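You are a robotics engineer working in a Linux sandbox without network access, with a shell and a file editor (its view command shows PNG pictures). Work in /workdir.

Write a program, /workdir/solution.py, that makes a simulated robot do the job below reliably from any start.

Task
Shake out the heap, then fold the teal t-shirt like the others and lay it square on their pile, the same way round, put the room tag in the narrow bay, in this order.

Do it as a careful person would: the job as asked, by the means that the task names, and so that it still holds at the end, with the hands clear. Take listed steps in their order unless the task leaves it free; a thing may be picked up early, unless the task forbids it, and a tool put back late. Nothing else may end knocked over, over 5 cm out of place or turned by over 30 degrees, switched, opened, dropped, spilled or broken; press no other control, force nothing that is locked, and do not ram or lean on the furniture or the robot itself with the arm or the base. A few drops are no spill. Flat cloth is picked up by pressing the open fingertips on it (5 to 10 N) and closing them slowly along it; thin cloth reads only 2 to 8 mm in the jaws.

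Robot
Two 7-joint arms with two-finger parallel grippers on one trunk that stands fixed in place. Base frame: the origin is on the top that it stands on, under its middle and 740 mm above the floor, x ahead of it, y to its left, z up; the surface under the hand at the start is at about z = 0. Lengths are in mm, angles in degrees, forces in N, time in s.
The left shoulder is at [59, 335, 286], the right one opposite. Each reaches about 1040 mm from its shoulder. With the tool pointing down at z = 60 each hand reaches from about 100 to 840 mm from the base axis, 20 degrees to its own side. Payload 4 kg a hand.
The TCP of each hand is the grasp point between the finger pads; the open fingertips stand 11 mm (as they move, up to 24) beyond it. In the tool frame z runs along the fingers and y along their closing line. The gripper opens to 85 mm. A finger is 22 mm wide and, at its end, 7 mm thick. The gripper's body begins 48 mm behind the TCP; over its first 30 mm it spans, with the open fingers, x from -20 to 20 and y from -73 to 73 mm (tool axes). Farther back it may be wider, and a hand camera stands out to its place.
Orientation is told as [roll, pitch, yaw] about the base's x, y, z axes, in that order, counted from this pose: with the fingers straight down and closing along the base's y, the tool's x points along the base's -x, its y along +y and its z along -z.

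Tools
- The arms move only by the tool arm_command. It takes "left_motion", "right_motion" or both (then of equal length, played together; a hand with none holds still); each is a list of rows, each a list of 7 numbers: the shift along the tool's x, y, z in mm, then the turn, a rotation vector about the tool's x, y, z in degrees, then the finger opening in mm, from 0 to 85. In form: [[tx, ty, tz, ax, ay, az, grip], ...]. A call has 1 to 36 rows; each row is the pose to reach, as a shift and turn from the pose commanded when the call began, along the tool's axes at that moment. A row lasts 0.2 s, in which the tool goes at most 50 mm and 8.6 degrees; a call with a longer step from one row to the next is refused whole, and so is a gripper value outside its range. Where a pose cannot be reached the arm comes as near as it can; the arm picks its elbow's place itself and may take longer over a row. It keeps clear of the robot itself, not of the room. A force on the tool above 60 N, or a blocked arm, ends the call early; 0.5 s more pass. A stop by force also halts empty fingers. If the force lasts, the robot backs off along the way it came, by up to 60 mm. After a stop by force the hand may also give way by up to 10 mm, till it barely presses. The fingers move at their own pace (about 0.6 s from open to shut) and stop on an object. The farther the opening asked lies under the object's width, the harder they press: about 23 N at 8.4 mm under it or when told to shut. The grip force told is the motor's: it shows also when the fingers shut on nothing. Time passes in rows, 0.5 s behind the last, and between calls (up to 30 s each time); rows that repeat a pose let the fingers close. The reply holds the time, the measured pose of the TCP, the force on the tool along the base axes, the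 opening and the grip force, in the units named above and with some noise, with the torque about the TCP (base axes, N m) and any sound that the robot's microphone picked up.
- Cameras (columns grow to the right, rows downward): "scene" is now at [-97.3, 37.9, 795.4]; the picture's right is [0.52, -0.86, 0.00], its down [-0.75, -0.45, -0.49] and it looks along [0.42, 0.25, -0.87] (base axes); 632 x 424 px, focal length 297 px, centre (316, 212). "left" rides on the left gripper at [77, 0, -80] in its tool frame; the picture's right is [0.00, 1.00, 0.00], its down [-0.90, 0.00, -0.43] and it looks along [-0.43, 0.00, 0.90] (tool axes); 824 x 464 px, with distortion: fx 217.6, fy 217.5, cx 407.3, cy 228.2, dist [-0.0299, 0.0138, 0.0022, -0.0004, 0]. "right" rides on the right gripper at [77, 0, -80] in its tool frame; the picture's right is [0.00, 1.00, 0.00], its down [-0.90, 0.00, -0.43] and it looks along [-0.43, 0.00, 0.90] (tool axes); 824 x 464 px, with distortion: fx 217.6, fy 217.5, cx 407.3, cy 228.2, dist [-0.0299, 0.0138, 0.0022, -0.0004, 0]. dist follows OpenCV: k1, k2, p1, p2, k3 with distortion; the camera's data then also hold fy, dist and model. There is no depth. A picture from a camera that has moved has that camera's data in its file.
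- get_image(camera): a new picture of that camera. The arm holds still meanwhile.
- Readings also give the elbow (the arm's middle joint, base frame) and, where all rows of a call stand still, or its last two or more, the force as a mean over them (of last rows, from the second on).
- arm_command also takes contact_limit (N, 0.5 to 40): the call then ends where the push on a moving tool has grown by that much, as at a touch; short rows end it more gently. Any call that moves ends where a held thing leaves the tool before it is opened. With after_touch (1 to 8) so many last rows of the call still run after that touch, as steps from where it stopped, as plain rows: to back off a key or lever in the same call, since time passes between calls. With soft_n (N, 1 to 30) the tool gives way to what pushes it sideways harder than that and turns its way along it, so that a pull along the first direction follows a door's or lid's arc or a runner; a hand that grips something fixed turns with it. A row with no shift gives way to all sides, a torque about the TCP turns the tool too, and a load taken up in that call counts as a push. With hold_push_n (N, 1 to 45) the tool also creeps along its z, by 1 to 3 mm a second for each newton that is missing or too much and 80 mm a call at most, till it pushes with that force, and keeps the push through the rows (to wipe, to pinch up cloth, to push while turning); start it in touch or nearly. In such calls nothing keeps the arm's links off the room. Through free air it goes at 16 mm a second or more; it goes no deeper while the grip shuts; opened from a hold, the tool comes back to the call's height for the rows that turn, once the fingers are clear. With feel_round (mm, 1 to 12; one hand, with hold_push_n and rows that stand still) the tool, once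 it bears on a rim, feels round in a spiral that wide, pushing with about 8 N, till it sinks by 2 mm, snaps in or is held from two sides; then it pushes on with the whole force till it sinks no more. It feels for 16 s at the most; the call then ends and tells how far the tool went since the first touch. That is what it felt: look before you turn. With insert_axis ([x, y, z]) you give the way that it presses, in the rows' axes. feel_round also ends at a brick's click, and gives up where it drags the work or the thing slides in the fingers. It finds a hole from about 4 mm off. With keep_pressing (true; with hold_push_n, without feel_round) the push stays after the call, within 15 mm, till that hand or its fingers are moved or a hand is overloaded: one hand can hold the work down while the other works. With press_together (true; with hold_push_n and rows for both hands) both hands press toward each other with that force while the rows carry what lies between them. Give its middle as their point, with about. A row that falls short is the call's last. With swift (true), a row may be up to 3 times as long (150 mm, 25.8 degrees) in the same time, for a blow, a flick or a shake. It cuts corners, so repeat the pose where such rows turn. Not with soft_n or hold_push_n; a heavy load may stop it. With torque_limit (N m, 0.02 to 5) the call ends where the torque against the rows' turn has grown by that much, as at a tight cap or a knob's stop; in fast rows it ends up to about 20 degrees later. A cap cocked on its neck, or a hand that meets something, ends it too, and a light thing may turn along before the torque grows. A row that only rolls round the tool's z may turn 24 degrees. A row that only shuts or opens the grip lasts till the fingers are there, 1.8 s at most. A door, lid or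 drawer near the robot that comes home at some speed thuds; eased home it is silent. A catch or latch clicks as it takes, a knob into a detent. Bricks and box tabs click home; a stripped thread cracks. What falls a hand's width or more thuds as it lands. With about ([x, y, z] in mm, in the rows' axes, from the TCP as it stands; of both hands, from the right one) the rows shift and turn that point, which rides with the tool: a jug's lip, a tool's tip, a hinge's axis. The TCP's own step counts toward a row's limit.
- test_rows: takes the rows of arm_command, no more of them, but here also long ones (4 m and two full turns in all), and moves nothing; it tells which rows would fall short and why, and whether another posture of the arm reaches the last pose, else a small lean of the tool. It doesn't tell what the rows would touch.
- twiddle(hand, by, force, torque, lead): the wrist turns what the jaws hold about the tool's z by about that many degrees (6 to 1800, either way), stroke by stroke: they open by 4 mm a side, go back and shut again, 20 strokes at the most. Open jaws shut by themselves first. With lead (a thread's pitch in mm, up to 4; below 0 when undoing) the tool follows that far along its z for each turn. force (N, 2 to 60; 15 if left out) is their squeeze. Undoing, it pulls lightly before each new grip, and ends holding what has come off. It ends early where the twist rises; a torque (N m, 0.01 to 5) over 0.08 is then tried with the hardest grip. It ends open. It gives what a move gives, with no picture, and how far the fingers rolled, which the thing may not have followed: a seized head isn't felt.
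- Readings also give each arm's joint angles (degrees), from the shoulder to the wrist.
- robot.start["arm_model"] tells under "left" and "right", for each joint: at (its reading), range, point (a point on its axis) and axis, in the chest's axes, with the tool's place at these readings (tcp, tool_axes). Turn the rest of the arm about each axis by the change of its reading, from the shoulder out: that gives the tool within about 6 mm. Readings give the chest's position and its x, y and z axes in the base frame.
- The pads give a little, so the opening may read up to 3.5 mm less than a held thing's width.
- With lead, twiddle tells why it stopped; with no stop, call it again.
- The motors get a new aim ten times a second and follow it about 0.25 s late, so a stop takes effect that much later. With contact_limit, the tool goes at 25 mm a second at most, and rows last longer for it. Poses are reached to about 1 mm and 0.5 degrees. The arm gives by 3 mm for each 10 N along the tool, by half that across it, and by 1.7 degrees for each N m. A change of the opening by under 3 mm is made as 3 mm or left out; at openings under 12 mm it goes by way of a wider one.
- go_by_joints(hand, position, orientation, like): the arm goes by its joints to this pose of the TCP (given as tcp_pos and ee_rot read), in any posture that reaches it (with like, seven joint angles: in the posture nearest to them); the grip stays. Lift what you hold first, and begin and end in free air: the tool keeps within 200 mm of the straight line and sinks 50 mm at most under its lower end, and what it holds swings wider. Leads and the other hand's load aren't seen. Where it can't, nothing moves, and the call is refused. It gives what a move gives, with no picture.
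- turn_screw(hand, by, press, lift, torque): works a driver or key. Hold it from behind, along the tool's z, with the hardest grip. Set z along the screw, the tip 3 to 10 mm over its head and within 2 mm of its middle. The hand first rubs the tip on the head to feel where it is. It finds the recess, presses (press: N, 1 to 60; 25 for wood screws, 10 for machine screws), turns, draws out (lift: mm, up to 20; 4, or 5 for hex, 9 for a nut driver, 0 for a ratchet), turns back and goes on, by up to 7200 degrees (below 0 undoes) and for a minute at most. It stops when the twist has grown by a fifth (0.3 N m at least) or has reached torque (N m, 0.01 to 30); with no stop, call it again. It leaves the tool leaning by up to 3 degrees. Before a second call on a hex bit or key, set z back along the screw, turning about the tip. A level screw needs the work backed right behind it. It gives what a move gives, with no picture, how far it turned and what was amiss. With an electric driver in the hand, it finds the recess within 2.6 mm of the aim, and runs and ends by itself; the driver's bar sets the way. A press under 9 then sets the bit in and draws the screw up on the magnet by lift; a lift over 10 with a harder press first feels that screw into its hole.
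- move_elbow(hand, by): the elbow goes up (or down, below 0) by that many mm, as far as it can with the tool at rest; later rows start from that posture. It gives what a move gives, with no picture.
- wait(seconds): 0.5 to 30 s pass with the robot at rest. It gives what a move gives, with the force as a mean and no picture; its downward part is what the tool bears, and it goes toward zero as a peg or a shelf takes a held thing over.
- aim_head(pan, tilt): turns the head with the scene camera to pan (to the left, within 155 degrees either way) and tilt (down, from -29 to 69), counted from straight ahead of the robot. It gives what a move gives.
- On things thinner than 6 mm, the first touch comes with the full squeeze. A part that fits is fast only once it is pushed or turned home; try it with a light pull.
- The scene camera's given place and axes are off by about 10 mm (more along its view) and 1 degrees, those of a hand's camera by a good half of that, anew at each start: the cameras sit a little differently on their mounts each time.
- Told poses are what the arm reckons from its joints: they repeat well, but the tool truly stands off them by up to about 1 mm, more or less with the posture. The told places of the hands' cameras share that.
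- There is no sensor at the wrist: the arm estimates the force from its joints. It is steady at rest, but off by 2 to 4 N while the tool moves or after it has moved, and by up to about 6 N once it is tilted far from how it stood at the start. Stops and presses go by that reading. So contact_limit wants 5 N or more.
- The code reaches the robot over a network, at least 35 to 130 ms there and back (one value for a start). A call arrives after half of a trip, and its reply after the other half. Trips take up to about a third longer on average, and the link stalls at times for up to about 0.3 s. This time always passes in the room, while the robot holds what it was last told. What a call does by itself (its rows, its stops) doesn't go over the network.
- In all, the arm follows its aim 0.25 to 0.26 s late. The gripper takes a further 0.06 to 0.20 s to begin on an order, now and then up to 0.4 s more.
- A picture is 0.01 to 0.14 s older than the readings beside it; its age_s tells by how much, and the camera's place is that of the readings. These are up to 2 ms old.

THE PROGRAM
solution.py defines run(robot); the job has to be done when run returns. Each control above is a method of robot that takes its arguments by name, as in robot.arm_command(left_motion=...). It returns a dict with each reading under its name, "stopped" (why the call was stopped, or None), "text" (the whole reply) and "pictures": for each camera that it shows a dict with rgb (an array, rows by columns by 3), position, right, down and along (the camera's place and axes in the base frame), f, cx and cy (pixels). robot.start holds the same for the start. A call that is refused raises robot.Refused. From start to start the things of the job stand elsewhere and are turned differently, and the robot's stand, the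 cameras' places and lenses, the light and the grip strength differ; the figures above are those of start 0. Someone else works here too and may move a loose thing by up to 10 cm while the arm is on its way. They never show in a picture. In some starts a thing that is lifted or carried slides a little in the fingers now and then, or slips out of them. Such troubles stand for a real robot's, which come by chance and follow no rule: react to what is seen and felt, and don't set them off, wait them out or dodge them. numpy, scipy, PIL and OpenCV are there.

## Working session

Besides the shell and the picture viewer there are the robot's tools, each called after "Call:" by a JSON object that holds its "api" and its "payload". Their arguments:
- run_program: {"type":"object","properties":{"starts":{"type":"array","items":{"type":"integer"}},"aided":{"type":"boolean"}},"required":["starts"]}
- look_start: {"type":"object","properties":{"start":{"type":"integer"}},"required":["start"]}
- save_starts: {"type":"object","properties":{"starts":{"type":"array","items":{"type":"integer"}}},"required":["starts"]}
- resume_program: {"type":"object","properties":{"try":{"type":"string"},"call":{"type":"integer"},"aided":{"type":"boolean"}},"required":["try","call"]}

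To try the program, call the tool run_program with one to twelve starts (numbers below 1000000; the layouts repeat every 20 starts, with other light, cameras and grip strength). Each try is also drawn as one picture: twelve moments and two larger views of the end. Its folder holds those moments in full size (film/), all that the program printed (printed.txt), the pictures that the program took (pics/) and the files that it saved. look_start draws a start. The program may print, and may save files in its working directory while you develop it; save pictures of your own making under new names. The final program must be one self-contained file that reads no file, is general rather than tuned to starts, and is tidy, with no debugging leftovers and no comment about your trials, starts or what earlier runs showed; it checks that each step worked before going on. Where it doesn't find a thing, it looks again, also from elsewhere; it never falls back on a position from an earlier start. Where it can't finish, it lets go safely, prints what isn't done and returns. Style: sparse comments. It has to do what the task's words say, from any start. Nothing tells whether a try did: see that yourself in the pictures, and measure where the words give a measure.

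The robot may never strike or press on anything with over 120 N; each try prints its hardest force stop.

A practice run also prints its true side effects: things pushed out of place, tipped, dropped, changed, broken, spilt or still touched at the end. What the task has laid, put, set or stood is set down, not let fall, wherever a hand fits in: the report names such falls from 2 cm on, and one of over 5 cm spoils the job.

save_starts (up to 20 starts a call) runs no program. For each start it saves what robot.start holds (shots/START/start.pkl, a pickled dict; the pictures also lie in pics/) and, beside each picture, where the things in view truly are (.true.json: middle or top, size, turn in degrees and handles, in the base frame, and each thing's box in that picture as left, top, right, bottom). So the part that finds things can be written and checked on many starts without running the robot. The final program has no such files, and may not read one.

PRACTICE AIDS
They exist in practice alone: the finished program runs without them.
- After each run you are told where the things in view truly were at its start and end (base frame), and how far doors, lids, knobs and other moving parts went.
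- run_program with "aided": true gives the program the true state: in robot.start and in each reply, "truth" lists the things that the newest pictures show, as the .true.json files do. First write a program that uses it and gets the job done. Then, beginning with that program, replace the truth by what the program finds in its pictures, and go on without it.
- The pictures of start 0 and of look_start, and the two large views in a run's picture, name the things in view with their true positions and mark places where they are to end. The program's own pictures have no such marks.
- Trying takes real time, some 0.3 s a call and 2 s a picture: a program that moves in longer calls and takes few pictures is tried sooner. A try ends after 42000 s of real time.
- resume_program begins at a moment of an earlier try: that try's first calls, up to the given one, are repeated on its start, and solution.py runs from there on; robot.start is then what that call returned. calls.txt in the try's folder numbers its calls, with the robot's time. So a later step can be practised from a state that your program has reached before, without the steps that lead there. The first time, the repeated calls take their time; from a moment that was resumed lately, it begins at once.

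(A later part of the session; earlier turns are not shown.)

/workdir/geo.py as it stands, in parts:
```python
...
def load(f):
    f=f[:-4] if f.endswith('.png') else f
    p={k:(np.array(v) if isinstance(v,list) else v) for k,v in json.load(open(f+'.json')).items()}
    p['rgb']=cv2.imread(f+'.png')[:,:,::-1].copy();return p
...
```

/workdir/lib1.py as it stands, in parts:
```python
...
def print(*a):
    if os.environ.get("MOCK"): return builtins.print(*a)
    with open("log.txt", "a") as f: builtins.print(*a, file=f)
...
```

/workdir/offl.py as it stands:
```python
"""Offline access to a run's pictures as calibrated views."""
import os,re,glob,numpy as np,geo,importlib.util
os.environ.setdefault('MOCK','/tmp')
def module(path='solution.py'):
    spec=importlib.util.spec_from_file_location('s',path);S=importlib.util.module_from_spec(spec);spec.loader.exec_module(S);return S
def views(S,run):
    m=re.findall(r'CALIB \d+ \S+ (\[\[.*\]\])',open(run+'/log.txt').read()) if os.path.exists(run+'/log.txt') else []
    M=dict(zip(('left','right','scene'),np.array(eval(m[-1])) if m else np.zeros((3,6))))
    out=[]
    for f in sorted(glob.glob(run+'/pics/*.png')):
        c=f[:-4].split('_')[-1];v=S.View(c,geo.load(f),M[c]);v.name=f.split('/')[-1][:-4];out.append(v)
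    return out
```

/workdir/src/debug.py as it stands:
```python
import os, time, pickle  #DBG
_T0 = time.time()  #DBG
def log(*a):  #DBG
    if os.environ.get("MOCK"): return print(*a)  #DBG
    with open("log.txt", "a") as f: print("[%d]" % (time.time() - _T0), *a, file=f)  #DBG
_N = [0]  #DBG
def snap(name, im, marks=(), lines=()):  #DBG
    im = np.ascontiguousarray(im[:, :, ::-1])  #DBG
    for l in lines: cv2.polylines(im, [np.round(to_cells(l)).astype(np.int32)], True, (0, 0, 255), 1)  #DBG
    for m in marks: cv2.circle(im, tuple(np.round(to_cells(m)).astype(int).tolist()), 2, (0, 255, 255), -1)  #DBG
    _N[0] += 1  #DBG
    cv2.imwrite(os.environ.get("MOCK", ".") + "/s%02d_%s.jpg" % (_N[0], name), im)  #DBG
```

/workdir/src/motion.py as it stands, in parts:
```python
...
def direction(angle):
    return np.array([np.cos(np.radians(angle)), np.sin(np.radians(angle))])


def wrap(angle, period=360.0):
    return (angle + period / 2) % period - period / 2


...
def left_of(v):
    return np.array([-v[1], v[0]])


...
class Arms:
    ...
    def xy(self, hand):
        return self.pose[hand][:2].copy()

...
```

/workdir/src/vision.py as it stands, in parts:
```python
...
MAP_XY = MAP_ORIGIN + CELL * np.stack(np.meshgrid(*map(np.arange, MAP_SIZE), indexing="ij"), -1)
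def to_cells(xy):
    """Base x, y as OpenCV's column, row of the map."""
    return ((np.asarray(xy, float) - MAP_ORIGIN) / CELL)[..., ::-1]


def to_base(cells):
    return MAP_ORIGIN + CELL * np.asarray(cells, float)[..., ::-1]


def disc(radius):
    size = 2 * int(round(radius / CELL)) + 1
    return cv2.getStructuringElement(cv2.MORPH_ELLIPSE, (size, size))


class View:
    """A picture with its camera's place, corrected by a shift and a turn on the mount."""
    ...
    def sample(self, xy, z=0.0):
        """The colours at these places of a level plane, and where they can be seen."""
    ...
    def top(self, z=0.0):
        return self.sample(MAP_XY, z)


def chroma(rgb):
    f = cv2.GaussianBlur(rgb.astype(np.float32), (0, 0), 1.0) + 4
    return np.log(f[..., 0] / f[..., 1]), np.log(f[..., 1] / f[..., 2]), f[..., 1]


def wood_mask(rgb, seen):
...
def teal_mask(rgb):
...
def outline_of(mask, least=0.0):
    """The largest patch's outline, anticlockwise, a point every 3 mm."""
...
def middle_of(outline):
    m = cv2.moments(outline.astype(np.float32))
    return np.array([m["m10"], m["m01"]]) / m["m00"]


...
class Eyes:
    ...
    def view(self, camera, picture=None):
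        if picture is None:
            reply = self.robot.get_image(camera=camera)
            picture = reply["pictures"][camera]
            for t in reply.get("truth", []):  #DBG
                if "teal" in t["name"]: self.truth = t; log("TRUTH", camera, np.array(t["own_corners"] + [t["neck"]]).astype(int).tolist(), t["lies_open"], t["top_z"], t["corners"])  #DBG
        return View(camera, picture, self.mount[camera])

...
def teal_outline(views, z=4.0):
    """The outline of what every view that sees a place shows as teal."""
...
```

View /workdir/view/a.png

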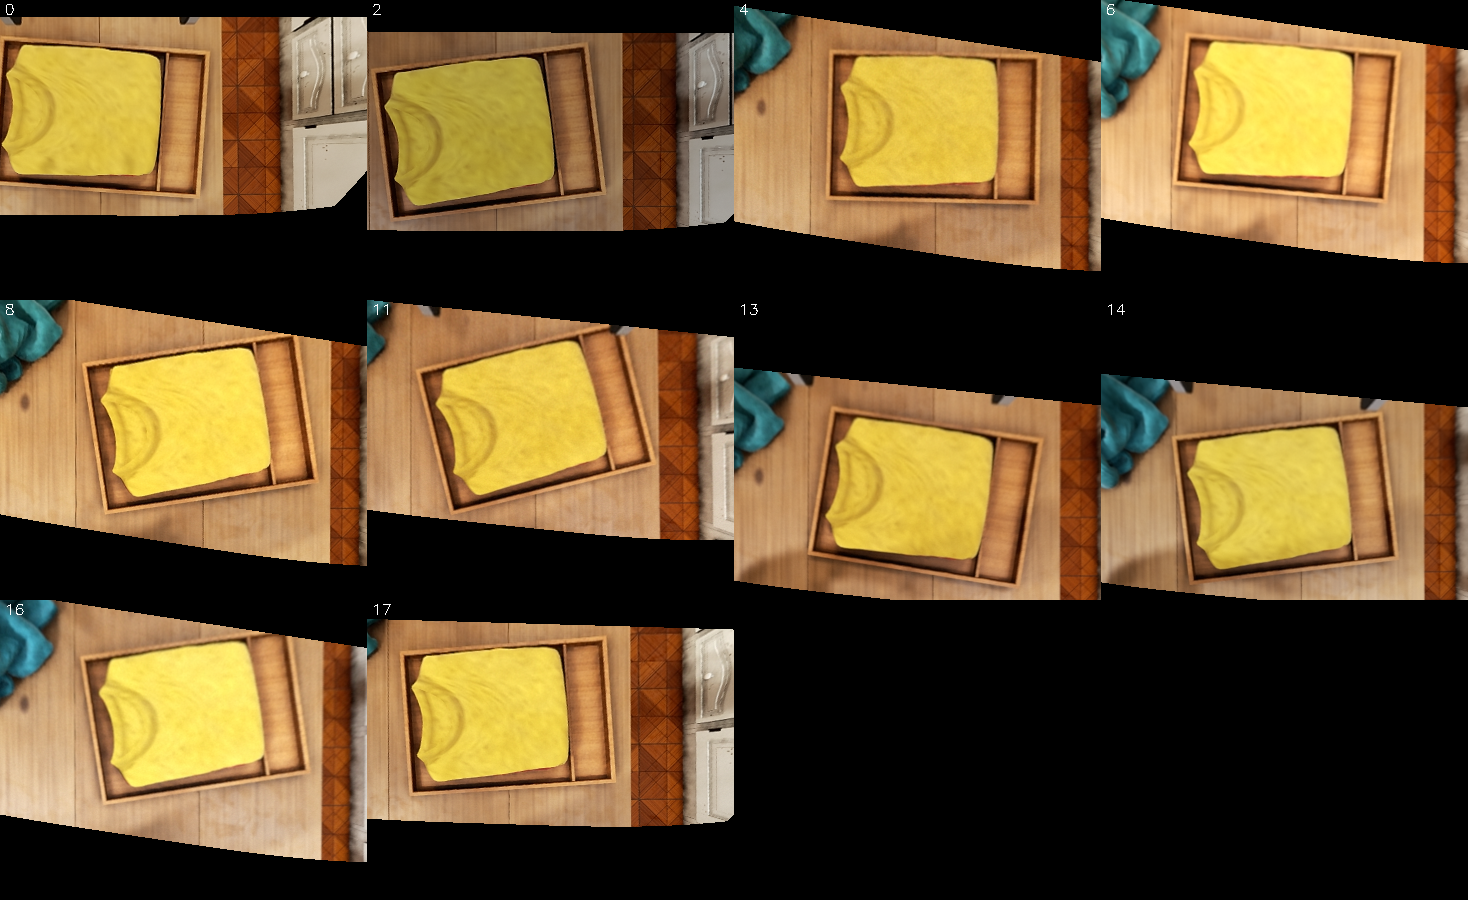

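View /workdir/view/b.png

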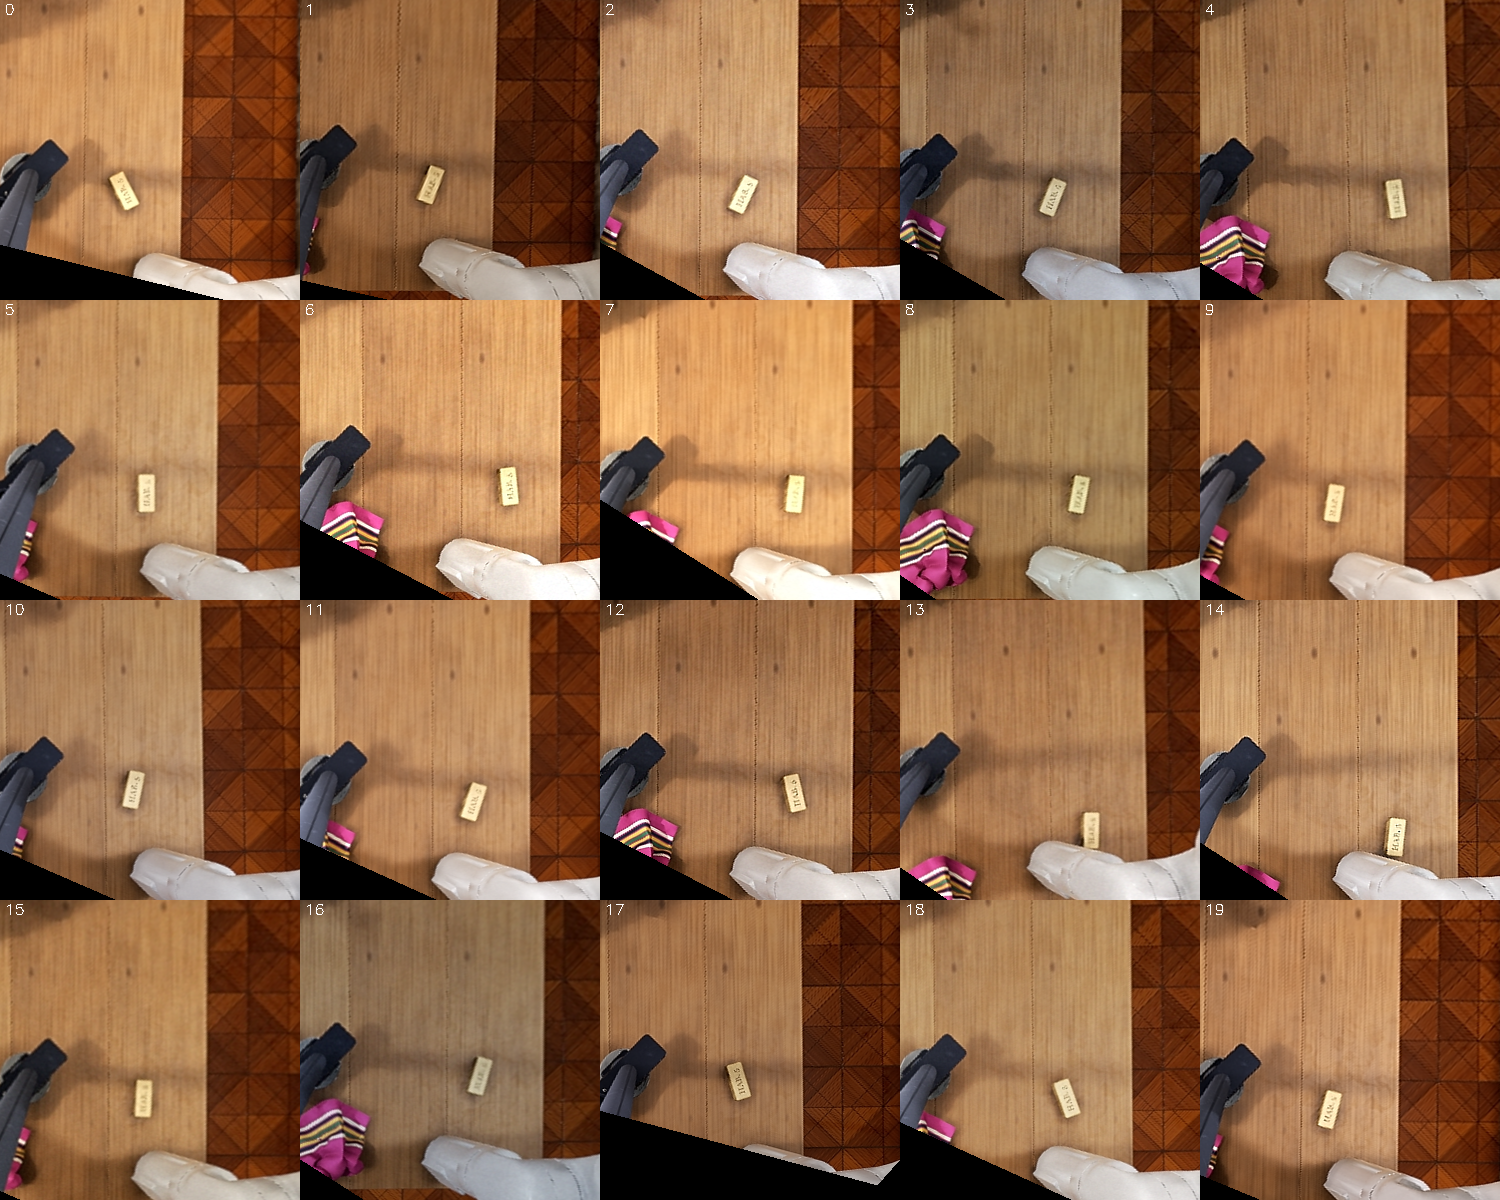

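```bash
cd /workdir; cat > src/things.py <<'E'


class Frame:
    """A place on the table with a heading: y runs along the heading and x to its left."""

    def __init__(self, origin, angle, length=0.0, width=0.0):
        self.origin, self.angle = np.asarray(origin, float), angle
        self.length, self.width = length, width
        self.ahead = direction(angle)
        self.left = left_of(self.ahead)

    def at(self, x, y):
        return self.origin + np.multiply.outer(x, self.left) + np.multiply.outer(y, self.ahead)

    def local(self, xy):
        offset = np.asarray(xy, float) - self.origin
        return offset @ self.left, offset @ self.ahead

    def corners(self):
        return self.at(np.array([1, -1, -1, 1]) * self.width / 2, np.array([1, 1, -1, -1]) * self.length / 2)


def read_map(values, xy):
    cells = to_cells(xy).astype(np.float32).reshape(-1, xy.shape[-2], 2)
    return cv2.remap(values.astype(np.float32), cells[..., 0], cells[..., 1], cv2.INTER_LINEAR).reshape(xy.shape[:-1])


def fit_pattern(values, x, y, weight, guess, shift, turn):
    """The frame near the guess in which the weighted points gather the most from a map, and that mean."""
    for step, angles in ((3.0, np.arange(-turn, turn + 0.1, 1.0)), (0.75, np.arange(-1, 1.1, 0.25))):
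        dx, dy = (g.ravel() for g in np.meshgrid(*(np.arange(-s, s + 0.1, step) for s in shift)))
        found = []
        for angle in guess.angle + angles:
            frame = Frame(guess.origin, angle)
            score = read_map(values, frame.at(x + dx[:, None], y + dy[:, None])) @ weight / abs(weight).sum()
            found.append((score.max(), angle, frame.at(dx[score.argmax()], dy[score.argmax()])))
        best, angle, origin = max(found, key=lambda f: f[0])
        guess, shift = Frame(origin, angle, guess.length, guess.width), np.minimum(shift, 3)
    return guess, best


def box_of(points):
    """The tightest box round some points, headed along its longer side."""
    centre, size, angle = cv2.minAreaRect(points.astype(np.float32))
    return Frame(centre, angle + 90 * (size[1] > size[0]), max(size), min(size))


def find_table(view):
    """A frame along the table's right edge, level with the trunk."""
    rgb, seen = view.top()
    redness = np.clip(chroma(rgb)[0], 0.1, 0.8) * seen
    wood = wood_mask(rgb, seen) > 0
    values = np.where(seen, redness - np.median(redness[wood]) if wood.any() else 0, 0)
    x, y = (g.ravel() for g in np.meshgrid([-22, -13, -4, 4, 13, 22], np.arange(-240, 241, 12.0)))
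    weight = np.where(x < 0, 1.0, -1.0)
    guess = Frame(Frame((0, 0), 45).at(-450, 280), 45)
    edge, score = fit_pattern(np.maximum(values, 0), x, y, weight, guess, (210, 0), 12)
    log("TABLE", edge.origin.round(), edge.angle, round(score, 3))  #DBG
    return Frame(edge.at(0, edge.local((0, 0))[1]), edge.angle) if score > 0.05 else None


def find_pile(view):
    """The top shirt of the pile, headed towards its collar."""
    rgb, seen = view.top(PILE_TOP - 8)
    red, yellow, light = chroma(rgb)
    wood = wood_mask(rgb, seen) > 0
    if not wood.any():
        return None
    red, yellow = red - np.median(red[wood]), yellow - np.median(yellow[wood])
    mask = seen & (yellow > 0.3) & (red < 0.02) & (red > -0.4) & (light > 0.6 * np.median(light[wood]))
    outline = outline_of(cv2.morphologyEx(mask.astype(np.uint8), cv2.MORPH_OPEN, disc(3)), 25000)
    if outline is None or read_map(cv2.erode(seen.astype(np.uint8), disc(4.5)), outline).min() < 1:
        return None
    box = box_of(outline)
    x, y = box.local(outline)
    flanks = abs(y) < 0.3 * box.length
    slope = np.mean([np.polyfit(y[flanks & (side * x > 0)], x[flanks & (side * x > 0)], 1)[0] for side in (1, -1)])
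    box = Frame(box.origin, box.angle + np.degrees(slope))
    x, y = box.local(outline)
    pile = Frame(box.at((x.min() + x.max()) / 2, (y.min() + y.max()) / 2), box.angle, np.ptp(y), np.ptp(x))
    if pile.local(middle_of(outline))[1] > 0:  # the sloping shoulders leave the collar's end lighter
        pile = Frame(pile.origin, pile.angle + 180, pile.length, pile.width)
    return pile if 200 < pile.length < 260 and 165 < pile.width < 215 else None


def find_bay(view, guess, shift=24, turn=6):
    """The narrow bay by its bright rims, headed across it towards the pile."""
    rgb, seen = view.top(RIM_TOP)
    light = np.log(chroma(rgb)[2])
    ridge = np.clip(light - cv2.GaussianBlur(light, (0, 0), 3), -0.12, 0.12) * cv2.erode(seen.astype(np.uint8), disc(12))
    ridge[cv2.dilate(teal_mask(rgb).astype(np.uint8), disc(7)) > 0] = 0
    long, short = np.arange(-105, 106, 5.0), np.arange(-30, 100, 4.0)
    points = [(a, b) for a in long for b in (-29.5, 28.5)] + [(a, b) for a in (-110, 110) for b in short]
    x, y = np.array(points).T
    bay, score = fit_pattern(ridge, x, y, np.ones(len(x)), guess, (shift, shift), turn)
    log("BAY", bay.origin.round(), bay.angle, round(score, 3))  #DBG
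    return bay if score > 0.03 else None


def find_tag(view, near, within, z=TAG_HEIGHT):
    """The pale block nearest to a place."""
    rgb, seen = view.top(z)
    red, yellow, light = chroma(rgb)
    around = (np.linalg.norm(MAP_XY - near, axis=-1) < within + 60) & seen
    wood = (wood_mask(rgb, seen) > 0) & around
    if not wood.any():
        return None
    shade = cv2.blur(light * wood, (81, 81)) / (cv2.blur(wood.astype(np.float32), (81, 81)) + 1e-6)
    red, yellow = red - np.median(red[wood]), yellow - np.median(yellow[wood])
    pale = around & (red < -0.08) & (red > -0.4) & (abs(yellow) < 0.22) & (light > 0.8 * shade)
    pale = cv2.morphologyEx(pale.astype(np.uint8), cv2.MORPH_OPEN, disc(1.5))
    pale = cv2.morphologyEx(cv2.morphologyEx(pale, cv2.MORPH_CLOSE, disc(6)), cv2.MORPH_OPEN, disc(7.5))
    boxes = [box_of(to_base(c[:, 0])) for c in cv2.findContours(pale, cv2.RETR_EXTERNAL, cv2.CHAIN_APPROX_NONE)[0]]
    boxes = [b for b in boxes if 62 < b.length < 92 and 24 < b.width < 46 and np.linalg.norm(b.origin - near) < within]
    return min(boxes, key=lambda b: np.linalg.norm(b.origin - near), default=None)
E
cat > src/consts.py <<'E'
PILE_TOP, RIM_TOP, BAY_FLOOR, TAG_HEIGHT = 48.0, 18.0, 6.0, 17.0
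E
cat src/motion.py src/consts.py src/debug.py src/vision.py src/things.py > /tmp/p.py
cat > t_things.py <<'E'
import offl,cv2,numpy as np,glob,pickle,json,time
S=offl.module('/tmp/p.py');S.log=lambda *a:L.append(a);L=[]
EDGE={0:-335,3:-435,11:-435,18:-435,**{k:-385 for k in(1,2,5,9,10,15,17,19)},**{k:-485 for k in(4,6,7,8,12,16,13,14)}}
def truth(n):
    T={}
    for f in glob.glob(f'shots/{n}/pics/*.true.json'):
        for t in json.load(open(f))['things']: T[t['name']]=t
    return T
def cmp(f,xy,yaw,per=180):
    if f is None: return None
    return np.round(f.local(xy),1).tolist(),round(S.wrap(f.angle-yaw,per),1),round(f.length),round(f.width)
for n in range(20):
    st=pickle.load(open(f'shots/{n}/start.pkl','rb'));v=S.View('scene',st['pictures']['scene']);T=truth(n)
    t=S.find_table(v);tag=S.find_tag(v,np.array([200,-200]),400)
    print(n,'edge',t and (round(-t.local((0,0))[0]-EDGE[n]),t.angle,L[-1][-1]),'tag',cmp(tag,T['room tag']['centre'][:2],T['room tag']['yaw']))
for n in (0,2,4,6,8,11,13,14,16,17):
    V={v.name:v for v in offl.views(S,f'runs/003_start{n}')};T=truth(n);b=T['narrow bay'];t0=time.time()
    p=S.find_pile(V['002_left']);y=T.get('folded yellow t-shirt',dict(centre=b['top'][:2]+153*S.direction(b['yaw']+90),yaw=b['yaw']))
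    bay=p and S.find_bay(V['002_left'],S.Frame(p.at(0,-153),p.angle))
    tag=S.find_tag(V['003_right'],np.array([200,-200]),400)
    print(n,'pile',cmp(p,y['centre'][:2],y['yaw']+90,360),'bay',cmp(bay,b['top'][:2],b['yaw']+90),L[-1][-1],'tag',cmp(tag,T['room tag']['centre'][:2],T['room tag']['yaw']),round(time.time()-t0,1))
E
python t_things.py
```

```text
0 edge (3, np.float64(44.25), np.float64(0.216)) tag ([-0.8, 13.2], -0.5, 75, 35)
1 edge (26, np.float64(44.0), np.float64(0.201)) tag ([-23.2, -9.7], -2.4, 75, 34)
2 edge (22, np.float64(44.5), np.float64(0.22)) tag ([-15.0, -2.6], -0.6, 76, 34)
3 edge (23, np.float64(44.5), np.float64(0.179)) tag ([-13.7, 5.0], -0.6, 76, 35)
4 edge (17, np.float64(46.25), np.float64(0.233)) tag ([-9.9, 2.1], -0.0, 79, 37)
5 edge (-20, np.float64(44.5), np.float64(0.223)) tag ([22.6, -8.5], -1.0, 76, 34)
6 edge (-10, np.float64(45.25), np.float64(0.204)) tag ([16.4, -17.0], 0.0, 77, 36)
7 edge (9, np.float64(45.0), np.float64(0.225)) tag ([-0.1, 0.2], -0.7, 76, 36)
8 edge (18, np.float64(45.0), np.float64(0.207)) tag ([-8.5, -0.6], -0.3, 75, 33)
9 edge (4, np.float64(44.75), np.float64(0.214)) tag ([3.1, 10.1], -1.0, 76, 34)
10 edge (7, np.float64(46.0), np.float64(0.226)) tag ([-0.8, 1.9], 0.7, 75, 34)
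11 edge (3, np.float64(45.25), np.float64(0.223)) tag ([7.2, 9.5], -0.4, 76, 35)
12 edge (6, np.float64(45.0), np.float64(0.217)) tag ([1.3, -0.3], -0.3, 75, 34)
13 edge (23, np.float64(45.5), np.float64(0.19)) tag ([-11.2, -13.2], -0.5, 76, 36)
14 edge (-1, np.float64(44.75), np.float64(0.219)) tag ([9.0, 10.9], 0.8, 86, 35)
15 edge (0, np.float64(45.0), np.float64(0.199)) tag ([6.2, 7.2], -0.8, 76, 36)
16 edge (26, np.float64(44.5), np.float64(0.216)) tag ([-21.7, -18.4], 0.7, 76, 35)
17 edge (11, np.float64(45.25), np.float64(0.177)) tag ([0.5, -3.6], 1.7, 74, 34)
18 edge (0, np.float64(45.5), np.float64(0.242)) tag ([7.6, -0.3], 1.6, 76, 33)
19 edge (17, np.float64(44.5), np.float64(0.208)) tag ([-2.9, 22.4], -1.9, 76, 35)
0 pile ([-3.1, -3.7], np.float64(2.2), 215, 178) bay ([-2.1, -8.7], np.float64(1.2), 0, 0) 0.107 tag ([8.9, 0.1], -0.1, 72, 30) 0.2
2 pile ([0.5, -10.5], np.float64(2.2), 223, 185) bay ([0.0, -24.0], np.float64(-0.6), 0, 0) 0.081 tag ([174.5, 389.3], -61.2, 67, 28) 0.2
4 pile ([-0.4, 3.1], np.float64(1.0), 218, 181) bay ([-1.6, -0.5], np.float64(-0.2), 0, 0) 0.071 tag ([0.0, 2.2], -0.7, 74, 33) 0.2
6 pile ([3.2, -4.4], np.float64(1.4), 222, 185) bay ([0.2, -17.9], np.float64(-1.1), 0, 0) 0.065 tag ([3.0, 2.0], -0.8, 73, 31) 0.3
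8 pile ([6.2, 5.0], np.float64(2.7), 223, 185) bay ([4.6, -6.8], np.float64(-0.3), 0, 0) 0.075 tag ([-5.5, -10.7], -0.3, 69, 30) 0.2
11 pile ([-4.5, -1.2], np.float64(1.8), 218, 181) bay ([-5.0, -18.2], np.float64(0.3), 0, 0) 0.074 tag ([-0.9, 5.8], -0.4, 67, 32) 0.2
13 pile ([-5.4, -1.6], np.float64(1.5), 222, 182) bay ([-6.6, -14.8], np.float64(-1.3), 0, 0) 0.08 tag None 0.2
14 pile ([-3.5, -1.2], np.float64(1.9), 217, 180) bay ([-3.1, -17.4], np.float64(0.6), 0, 0) 0.082 tag None 0.2
16 pile ([6.7, -0.0], np.float64(1.7), 217, 181) bay ([2.4, -5.6], np.float64(-0.8), 0, 0) 0.081 tag ([5.6, 8.6], -2.4, 73, 32) 0.2
17 pile ([1.9, 10.7], np.float64(2.3), 211, 174) bay ([3.3, -8.2], np.float64(-0.4), 0, 0) 0.073 tag ([-1.1, -2.9], 2.4, 71, 30) 0.2
```

```bash
cd /workdir; cat > t2.py <<'E'
exec(open('t_things.py').read().split('for n in range(20)')[0])
ims=[]
for n in (3,11,18,4,8,12):
    V=offl.views(S,f'runs/008_start{n}');T=truth(n);b=T['narrow bay']
    y=T.get('folded yellow t-shirt',dict(centre=b['top'][:2]+153*S.direction(b['yaw']+90),yaw=b['yaw']))
    done=False
    for v in V[:14]:
        p=S.find_pile(v)
        if p is None: continue
        bay=S.find_bay(v,S.Frame(p.at(0,-153),p.angle))
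        print(n,v.name,'pile',cmp(p,y['centre'][:2],y['yaw']+90,360),'bay',cmp(bay,b['top'][:2],b['yaw']+90),L[-1][-1])
        if bay and v.camera!='scene' and not done:
            done=True
            F=S.Frame(b['top'][:2],b['yaw']+90);X,Y=np.meshgrid(np.arange(140,-140,-.6),np.arange(300,-60,-.6))
            rgb,seen=v.sample(F.at(X,Y),18);im=np.ascontiguousarray(rgb[:,:,::-1])
            def draw(P,c):
                x,yy=F.local(P);cv2.polylines(im,[np.int32(np.c_[(140-x)/.6,(300-yy)/.6])],True,c,1)
            draw(S.Frame(F.origin,F.angle,54,212).corners(),(0,255,0));draw(S.Frame(bay.origin,bay.angle,58,220).corners(),(255,0,0));ims.append(im)
while len(ims)%3: ims.append(ims[0]*0)
cv2.imwrite('view/a.png',np.vstack([np.hstack(ims[i:i+3]) for i in range(0,len(ims),3)]))
E
python t2.py
```

```text
3 000_scene pile ([0.2, 0.2], np.float64(0.8), 218, 176) bay ([-1.3, -13.7], np.float64(-0.2), 0, 0) 0.097
3 002_left pile ([0.2, -1.4], np.float64(1.3), 218, 181) bay ([0.1, -4.0], np.float64(0.3), 0, 0) 0.104
11 000_scene pile ([3.1, -0.7], np.float64(1.6), 220, 183) bay ([0.0, -2.0], np.float64(0.9), 0, 0) 0.087
11 002_left pile ([1.8, -0.4], np.float64(1.7), 219, 182) bay ([1.8, -1.9], np.float64(0.7), 0, 0) 0.106
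18 000_scene pile ([5.2, 0.4], np.float64(1.6), 218, 183) bay ([2.8, -13.0], np.float64(-0.9), 0, 0) 0.087
18 002_left pile ([2.7, 0.5], np.float64(1.2), 218, 181) bay ([0.7, -2.6], np.float64(-0.0), 0, 0) 0.106
4 000_scene pile ([1.3, -3.1], np.float64(-179.8), 212, 177) bay ([0.8, 310.8], np.float64(-0.3), 0, 0) 0.061
4 002_left pile ([-1.1, -0.1], np.float64(0.8), 218, 182) bay ([-0.8, -2.9], np.float64(-0.2), 0, 0) 0.096
8 000_scene pile ([3.7, 2.0], np.float64(0.8), 215, 182) bay ([0.5, -12.2], np.float64(0.3), 0, 0) 0.053
8 002_left pile ([2.4, -0.4], np.float64(2.6), 218, 181) bay ([2.0, -2.1], np.float64(0.4), 0, 0) 0.096
12 000_scene pile ([0.5, 4.8], np.float64(0.5), 213, 176) bay ([0.6, -9.1], np.float64(-0.5), 0, 0) 0.097
12 002_left pile ([1.2, 2.0], np.float64(1.2), 219, 181) bay ([-0.1, 0.7], np.float64(-0.6), 0, 0) 0.088
```

View /workdir/view/a.png

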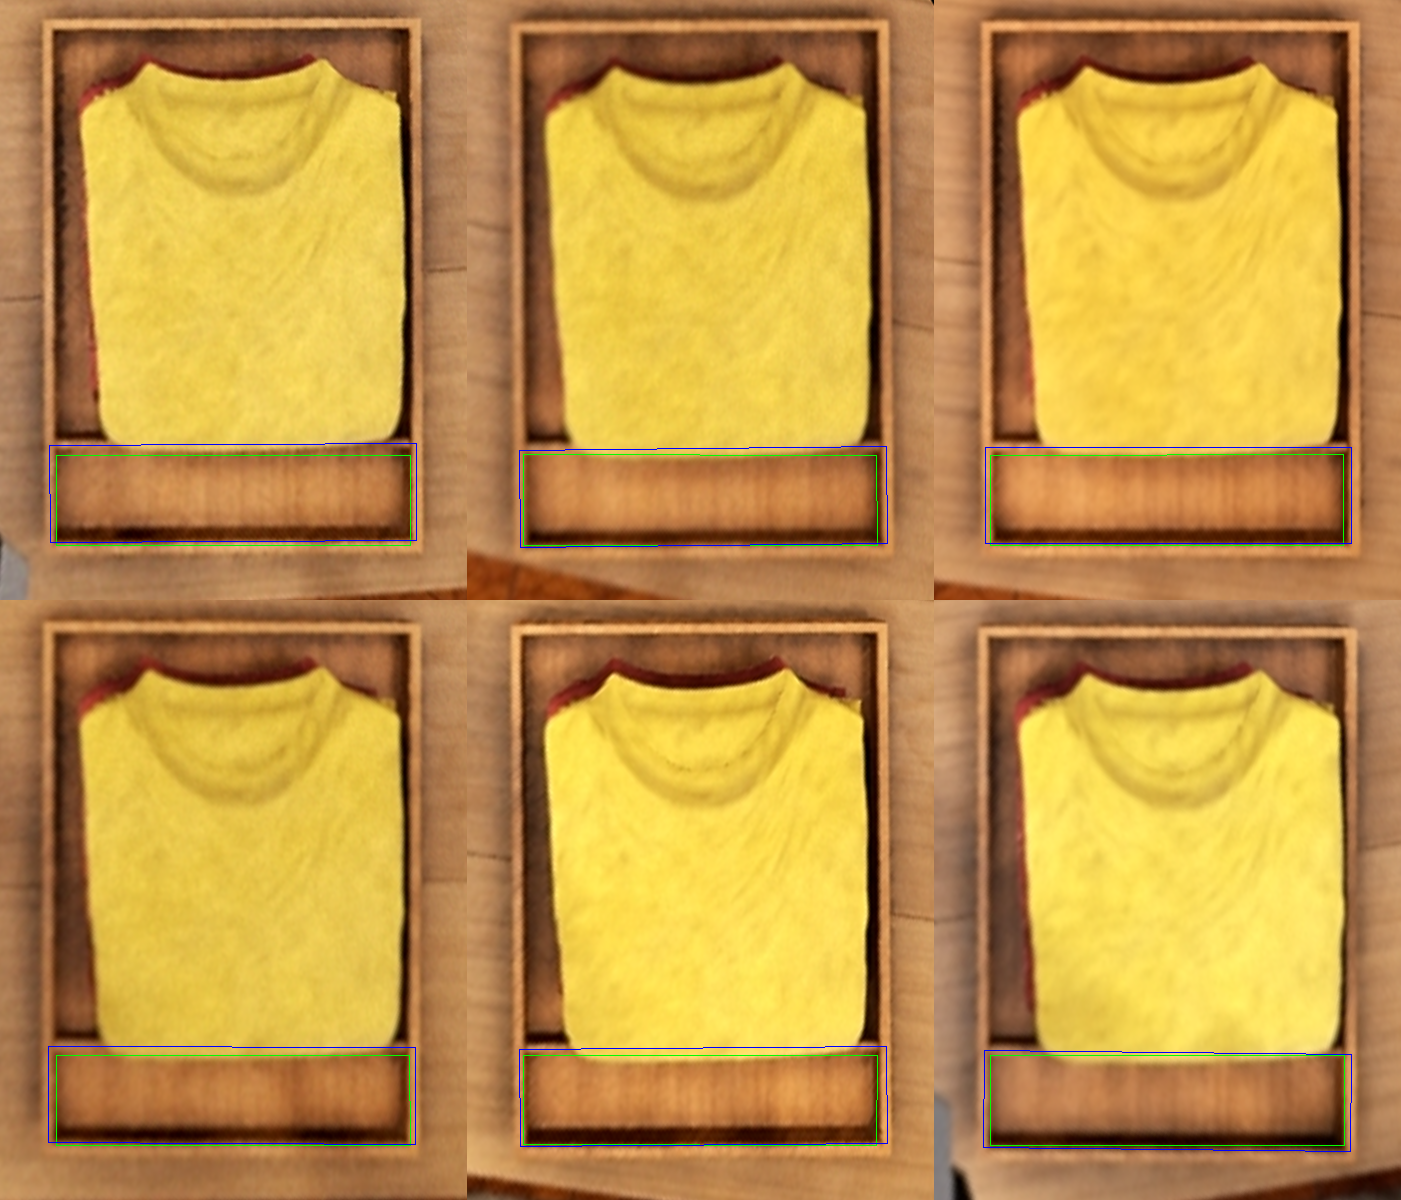

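```bash
cd /workdir; python - <<'E'
s=open('src/things.py').read()
s=s.replace("for b in (-29.5, 28.5)] + [(a, b) for a in (-110, 110)","for b in (-32, 31)] + [(a, b) for a in (-110.5, 110.5)")
s=s.replace("""    if pile.local(middle_of(outline))[1] > 0:  # the sloping shoulders leave the collar's end lighter
""","""    x, y = pile.local(outline)
    if y[(abs(x) < 75) & (y > 0)].mean() < -y[(abs(x) < 75) & (y < 0)].mean():  # the neckline dips, the fold doesn't
""")
s+='''

def find_collar(outline):
    """The neckline's middle by its shape: its index on the outline, a frame headed out of the shirt, the misfit."""
    steps = np.arange(-33, 34)
    shape = np.sign(steps) * np.interp(abs(3 * steps), NECKLINE[0], NECKLINE[1]) * 1j
    shape = shape + np.interp(abs(3 * steps), NECKLINE[0], NECKLINE[2])
    pieces = (outline @ [1, 1j])[(np.arange(len(outline))[:, None] + steps) % len(outline)]
    centred, model = pieces - pieces.mean(1, keepdims=True), shape - shape.mean()
    turn = np.exp(1j * np.angle(centred @ model.conj()))
    misfit = np.sqrt((abs(centred - turn[:, None] * model) ** 2).mean(1))
    i = int(misfit.argmin())
    origin = pieces[i].mean() - turn[i] * shape.mean()
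    log("COLLAR", round(misfit[i], 2), np.round(misfit[abs(wrap(np.arange(len(outline)) - i, len(outline))) > 15].min(initial=99), 2))  #DBG
    return i, Frame((origin.real, origin.imag), np.degrees(np.angle(turn[i]))), misfit[i]


def front_seam(views, neck, z=3.0):
    """How clearly the deep seam of the collar's front shows below a neckline."""
    t = np.radians(np.arange(-65, 66, 4.0))
    found = []
    for view in views:
        rgb, seen = view.top(z)
        if read_map(seen, neck.at(np.array([-60, 60, -60, 60]), np.array([0, 0, -75, -75]))).min() < 1:
            continue
        light = np.log(chroma(rgb)[2])
        valley = np.clip(cv2.GaussianBlur(light, (0, 0), 3) - light, -0.05, 0.05)
        scores = [read_map(valley, neck.at(dx + wide * np.sin(t), -8 - deep * np.cos(t))).mean()
                  for dx in (-4, -2, 0, 2, 4) for wide in (50, 53, 56, 59, 62) for deep in range(46, 63, 2)]
        found.append(max(scores) / valley[cv2.erode(teal_mask(rgb).astype(np.uint8), disc(12)) > 0].std())
    return max(found, default=None)
'''
open('src/things.py','w').write(s)
open('src/consts.py','a').write('''NECKLINE = np.array([[0, 18, 27, 36, 45, 54, 63, 72, 81, 90, 99],  # along the outline, sideways, up
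                     [0, 18, 27, 35, 43, 51, 59, 65, 73, 81, 89],
                     [0, 1, 3, 5, 9, 13, 9, 3, -2, -6, -9]], float)
''')
E
cat src/motion.py src/consts.py src/debug.py src/vision.py src/things.py > /tmp/p.py
cat > t3.py <<'E'
exec(open('t_things.py').read().split('for n in range(20)')[0])
import re
for n in (3,11,18,4,8,12):
    V=offl.views(S,f'runs/008_start{n}')[3:]
    tr=[eval(m) for m in re.findall(r'TRUTH \w+ (\[\[.*?\]\])',open(f'runs/008_start{n}/log.txt').read())]
    for name,k in (('diag',8),('flat',12),('s1',14),('s2',16)):
        vs=V[k:k+2]
        if len(vs)<2: continue
        o=S.teal_outline(vs);i,neck,m=S.find_collar(o)
        print(n,name,[v.name for v in vs],L[-1][1:],'err',np.round(neck.local(tr[k][4][:2])),'ang',round(neck.angle),'seam',[np.round(S.front_seam([v],neck) or 0,2) for v in vs])
E
python t3.py; python t2.py
```

```text
3 diag ['031_left', '032_right'] (np.float64(1.14), np.float64(4.96)) err [-0.  2.] ang -177 seam [np.float32(0.88), np.float32(1.17)]
3 flat ['046_left', '047_right'] (np.float64(5.88), np.float64(5.97)) err [ 53. -64.] ang 43 seam [np.int64(0), np.float32(1.15)]
11 diag ['033_left', '034_right'] (np.float64(1.07), np.float64(4.77)) err [2. 1.] ang -175 seam [np.float32(1.33), np.float32(1.4)]
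11 flat ['049_left', '050_right'] (np.float64(2.03), np.float64(3.2)) err [-3.  1.] ang 39 seam [np.int64(0), np.float32(0.44)]
11 s1 ['060_left', '061_right'] (np.float64(1.75), np.float64(4.23)) err [-4. -1.] ang 41 seam [np.int64(0), np.float32(0.64)]
11 s2 ['070_left', '071_right'] (np.float64(2.71), np.float64(4.75)) err [-4. -2.] ang 42 seam [np.int64(0), np.float32(0.86)]
18 diag ['032_left', '033_right'] (np.float64(1.3), np.float64(5.01)) err [-1.  3.] ang -174 seam [np.float32(1.44), np.float32(1.46)]
18 flat ['047_left', '048_right'] (np.float64(5.34), np.float64(5.81)) err [-37. -67.] ang 47 seam [np.int64(0), np.float32(0.69)]
18 s1 ['057_left', '058_right'] (np.float64(5.47), np.float64(5.76)) err [-34. -67.] ang 46 seam [np.int64(0), np.float32(0.64)]
4 diag ['031_left', '032_right'] (np.float64(2.26), np.float64(4.65)) err [-3.  3.] ang -175 seam [np.float32(0.98), np.float32(1.1)]
4 flat ['046_left', '047_right'] (np.float64(5.48), np.float64(5.49)) err [ -43. -252.] ang -140 seam [np.float32(0.31), np.float32(0.24)]
8 diag ['033_left', '034_right'] (np.float64(0.9), np.float64(4.97)) err [-0.  4.] ang -173 seam [np.float32(1.43), np.float32(1.36)]
8 flat ['048_left', '049_right'] (np.float64(2.44), np.float64(4.36)) err [-1. -2.] ang 45 seam [np.int64(0), np.float32(0.38)]
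8 s1 ['059_left', '060_right'] (np.float64(1.79), np.float64(4.73)) err [-2. -2.] ang 44 seam [np.int64(0), np.float32(0.26)]
8 s2 ['069_left', '070_right'] (np.float64(1.92), np.float64(6.31)) err [ 1. -2.] ang 44 seam [np.int64(0), np.float32(0.16)]
12 diag ['033_left', '034_right'] (np.float64(1.21), np.float64(4.56)) err [-1.  3.] ang -180 seam [np.float32(0.93), np.float32(1.3)]
12 flat ['048_left', '049_right'] (np.float64(5.96), np.float64(6.06)) err [ 97. -50.] ang 46 seam [np.int64(0), np.float32(0.42)]
12 s1 ['059_left', '060_right'] (np.float64(5.49), np.float64(5.89)) err [ 39. -96.] ang -41 seam [np.int64(0), np.float32(0.24)]
12 s2 ['070_left', '071_right'] (np.float64(4.48), np.float64(5.64)) err [ 11. -49.] ang 33 seam [np.int64(0), np.float32(0.66)]
3 000_scene pile ([-0.2, -0.2], np.float64(-179.2), 218, 176) bay ([-2.4, 316.5], np.float64(0.8), 0, 0) 0.062
3 002_left pile ([-0.2, 1.4], np.float64(-178.7), 218, 181) bay ([-3.3, 316.6], np.float64(1.1), 0, 0) 0.064
11 000_scene pile ([-3.1, 0.7], np.float64(-178.4), 220, 183) bay ([4.7, 315.5], np.float64(-0.4), 0, 0) 0.063
11 002_left pile ([-1.8, 0.4], np.float64(-178.3), 219, 182) bay ([1.6, 314.4], np.float64(-0.1), 0, 0) 0.062
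18 000_scene pile ([-5.2, -0.4], np.float64(-178.4), 218, 183) bay ([3.8, 315.3], np.float64(-1.1), 0, 0) 0.062
18 002_left pile ([-2.7, -0.5], np.float64(-178.8), 218, 181) bay ([1.1, 315.2], np.float64(-0.8), 0, 0) 0.065
4 000_scene pile ([-1.3, 3.1], np.float64(0.2), 212, 177) bay ([1.8, -2.6], np.float64(0.9), 0, 0) 0.092
4 002_left pile ([1.1, 0.1], np.float64(-179.2), 218, 182) bay ([-0.1, 314.7], np.float64(0.5), 0, 0) 0.065
8 000_scene pile ([-3.7, -2.0], np.float64(-179.2), 215, 182) bay ([0.8, 312.2], np.float64(0.6), 0, 0) 0.064
8 002_left pile ([-2.4, 0.4], np.float64(-177.4), 218, 181) bay ([1.5, 313.1], np.float64(-0.4), 0, 0) 0.063
12 000_scene pile ([-0.5, -4.8], np.float64(-179.5), 213, 176) bay ([-2.5, 312.0], np.float64(0.8), 0, 0) 0.059
12 002_left pile ([-1.2, -2.0], np.float64(-178.8), 219, 181) bay ([-1.2, 312.5], np.float64(0.2), 0, 0) 0.063
```

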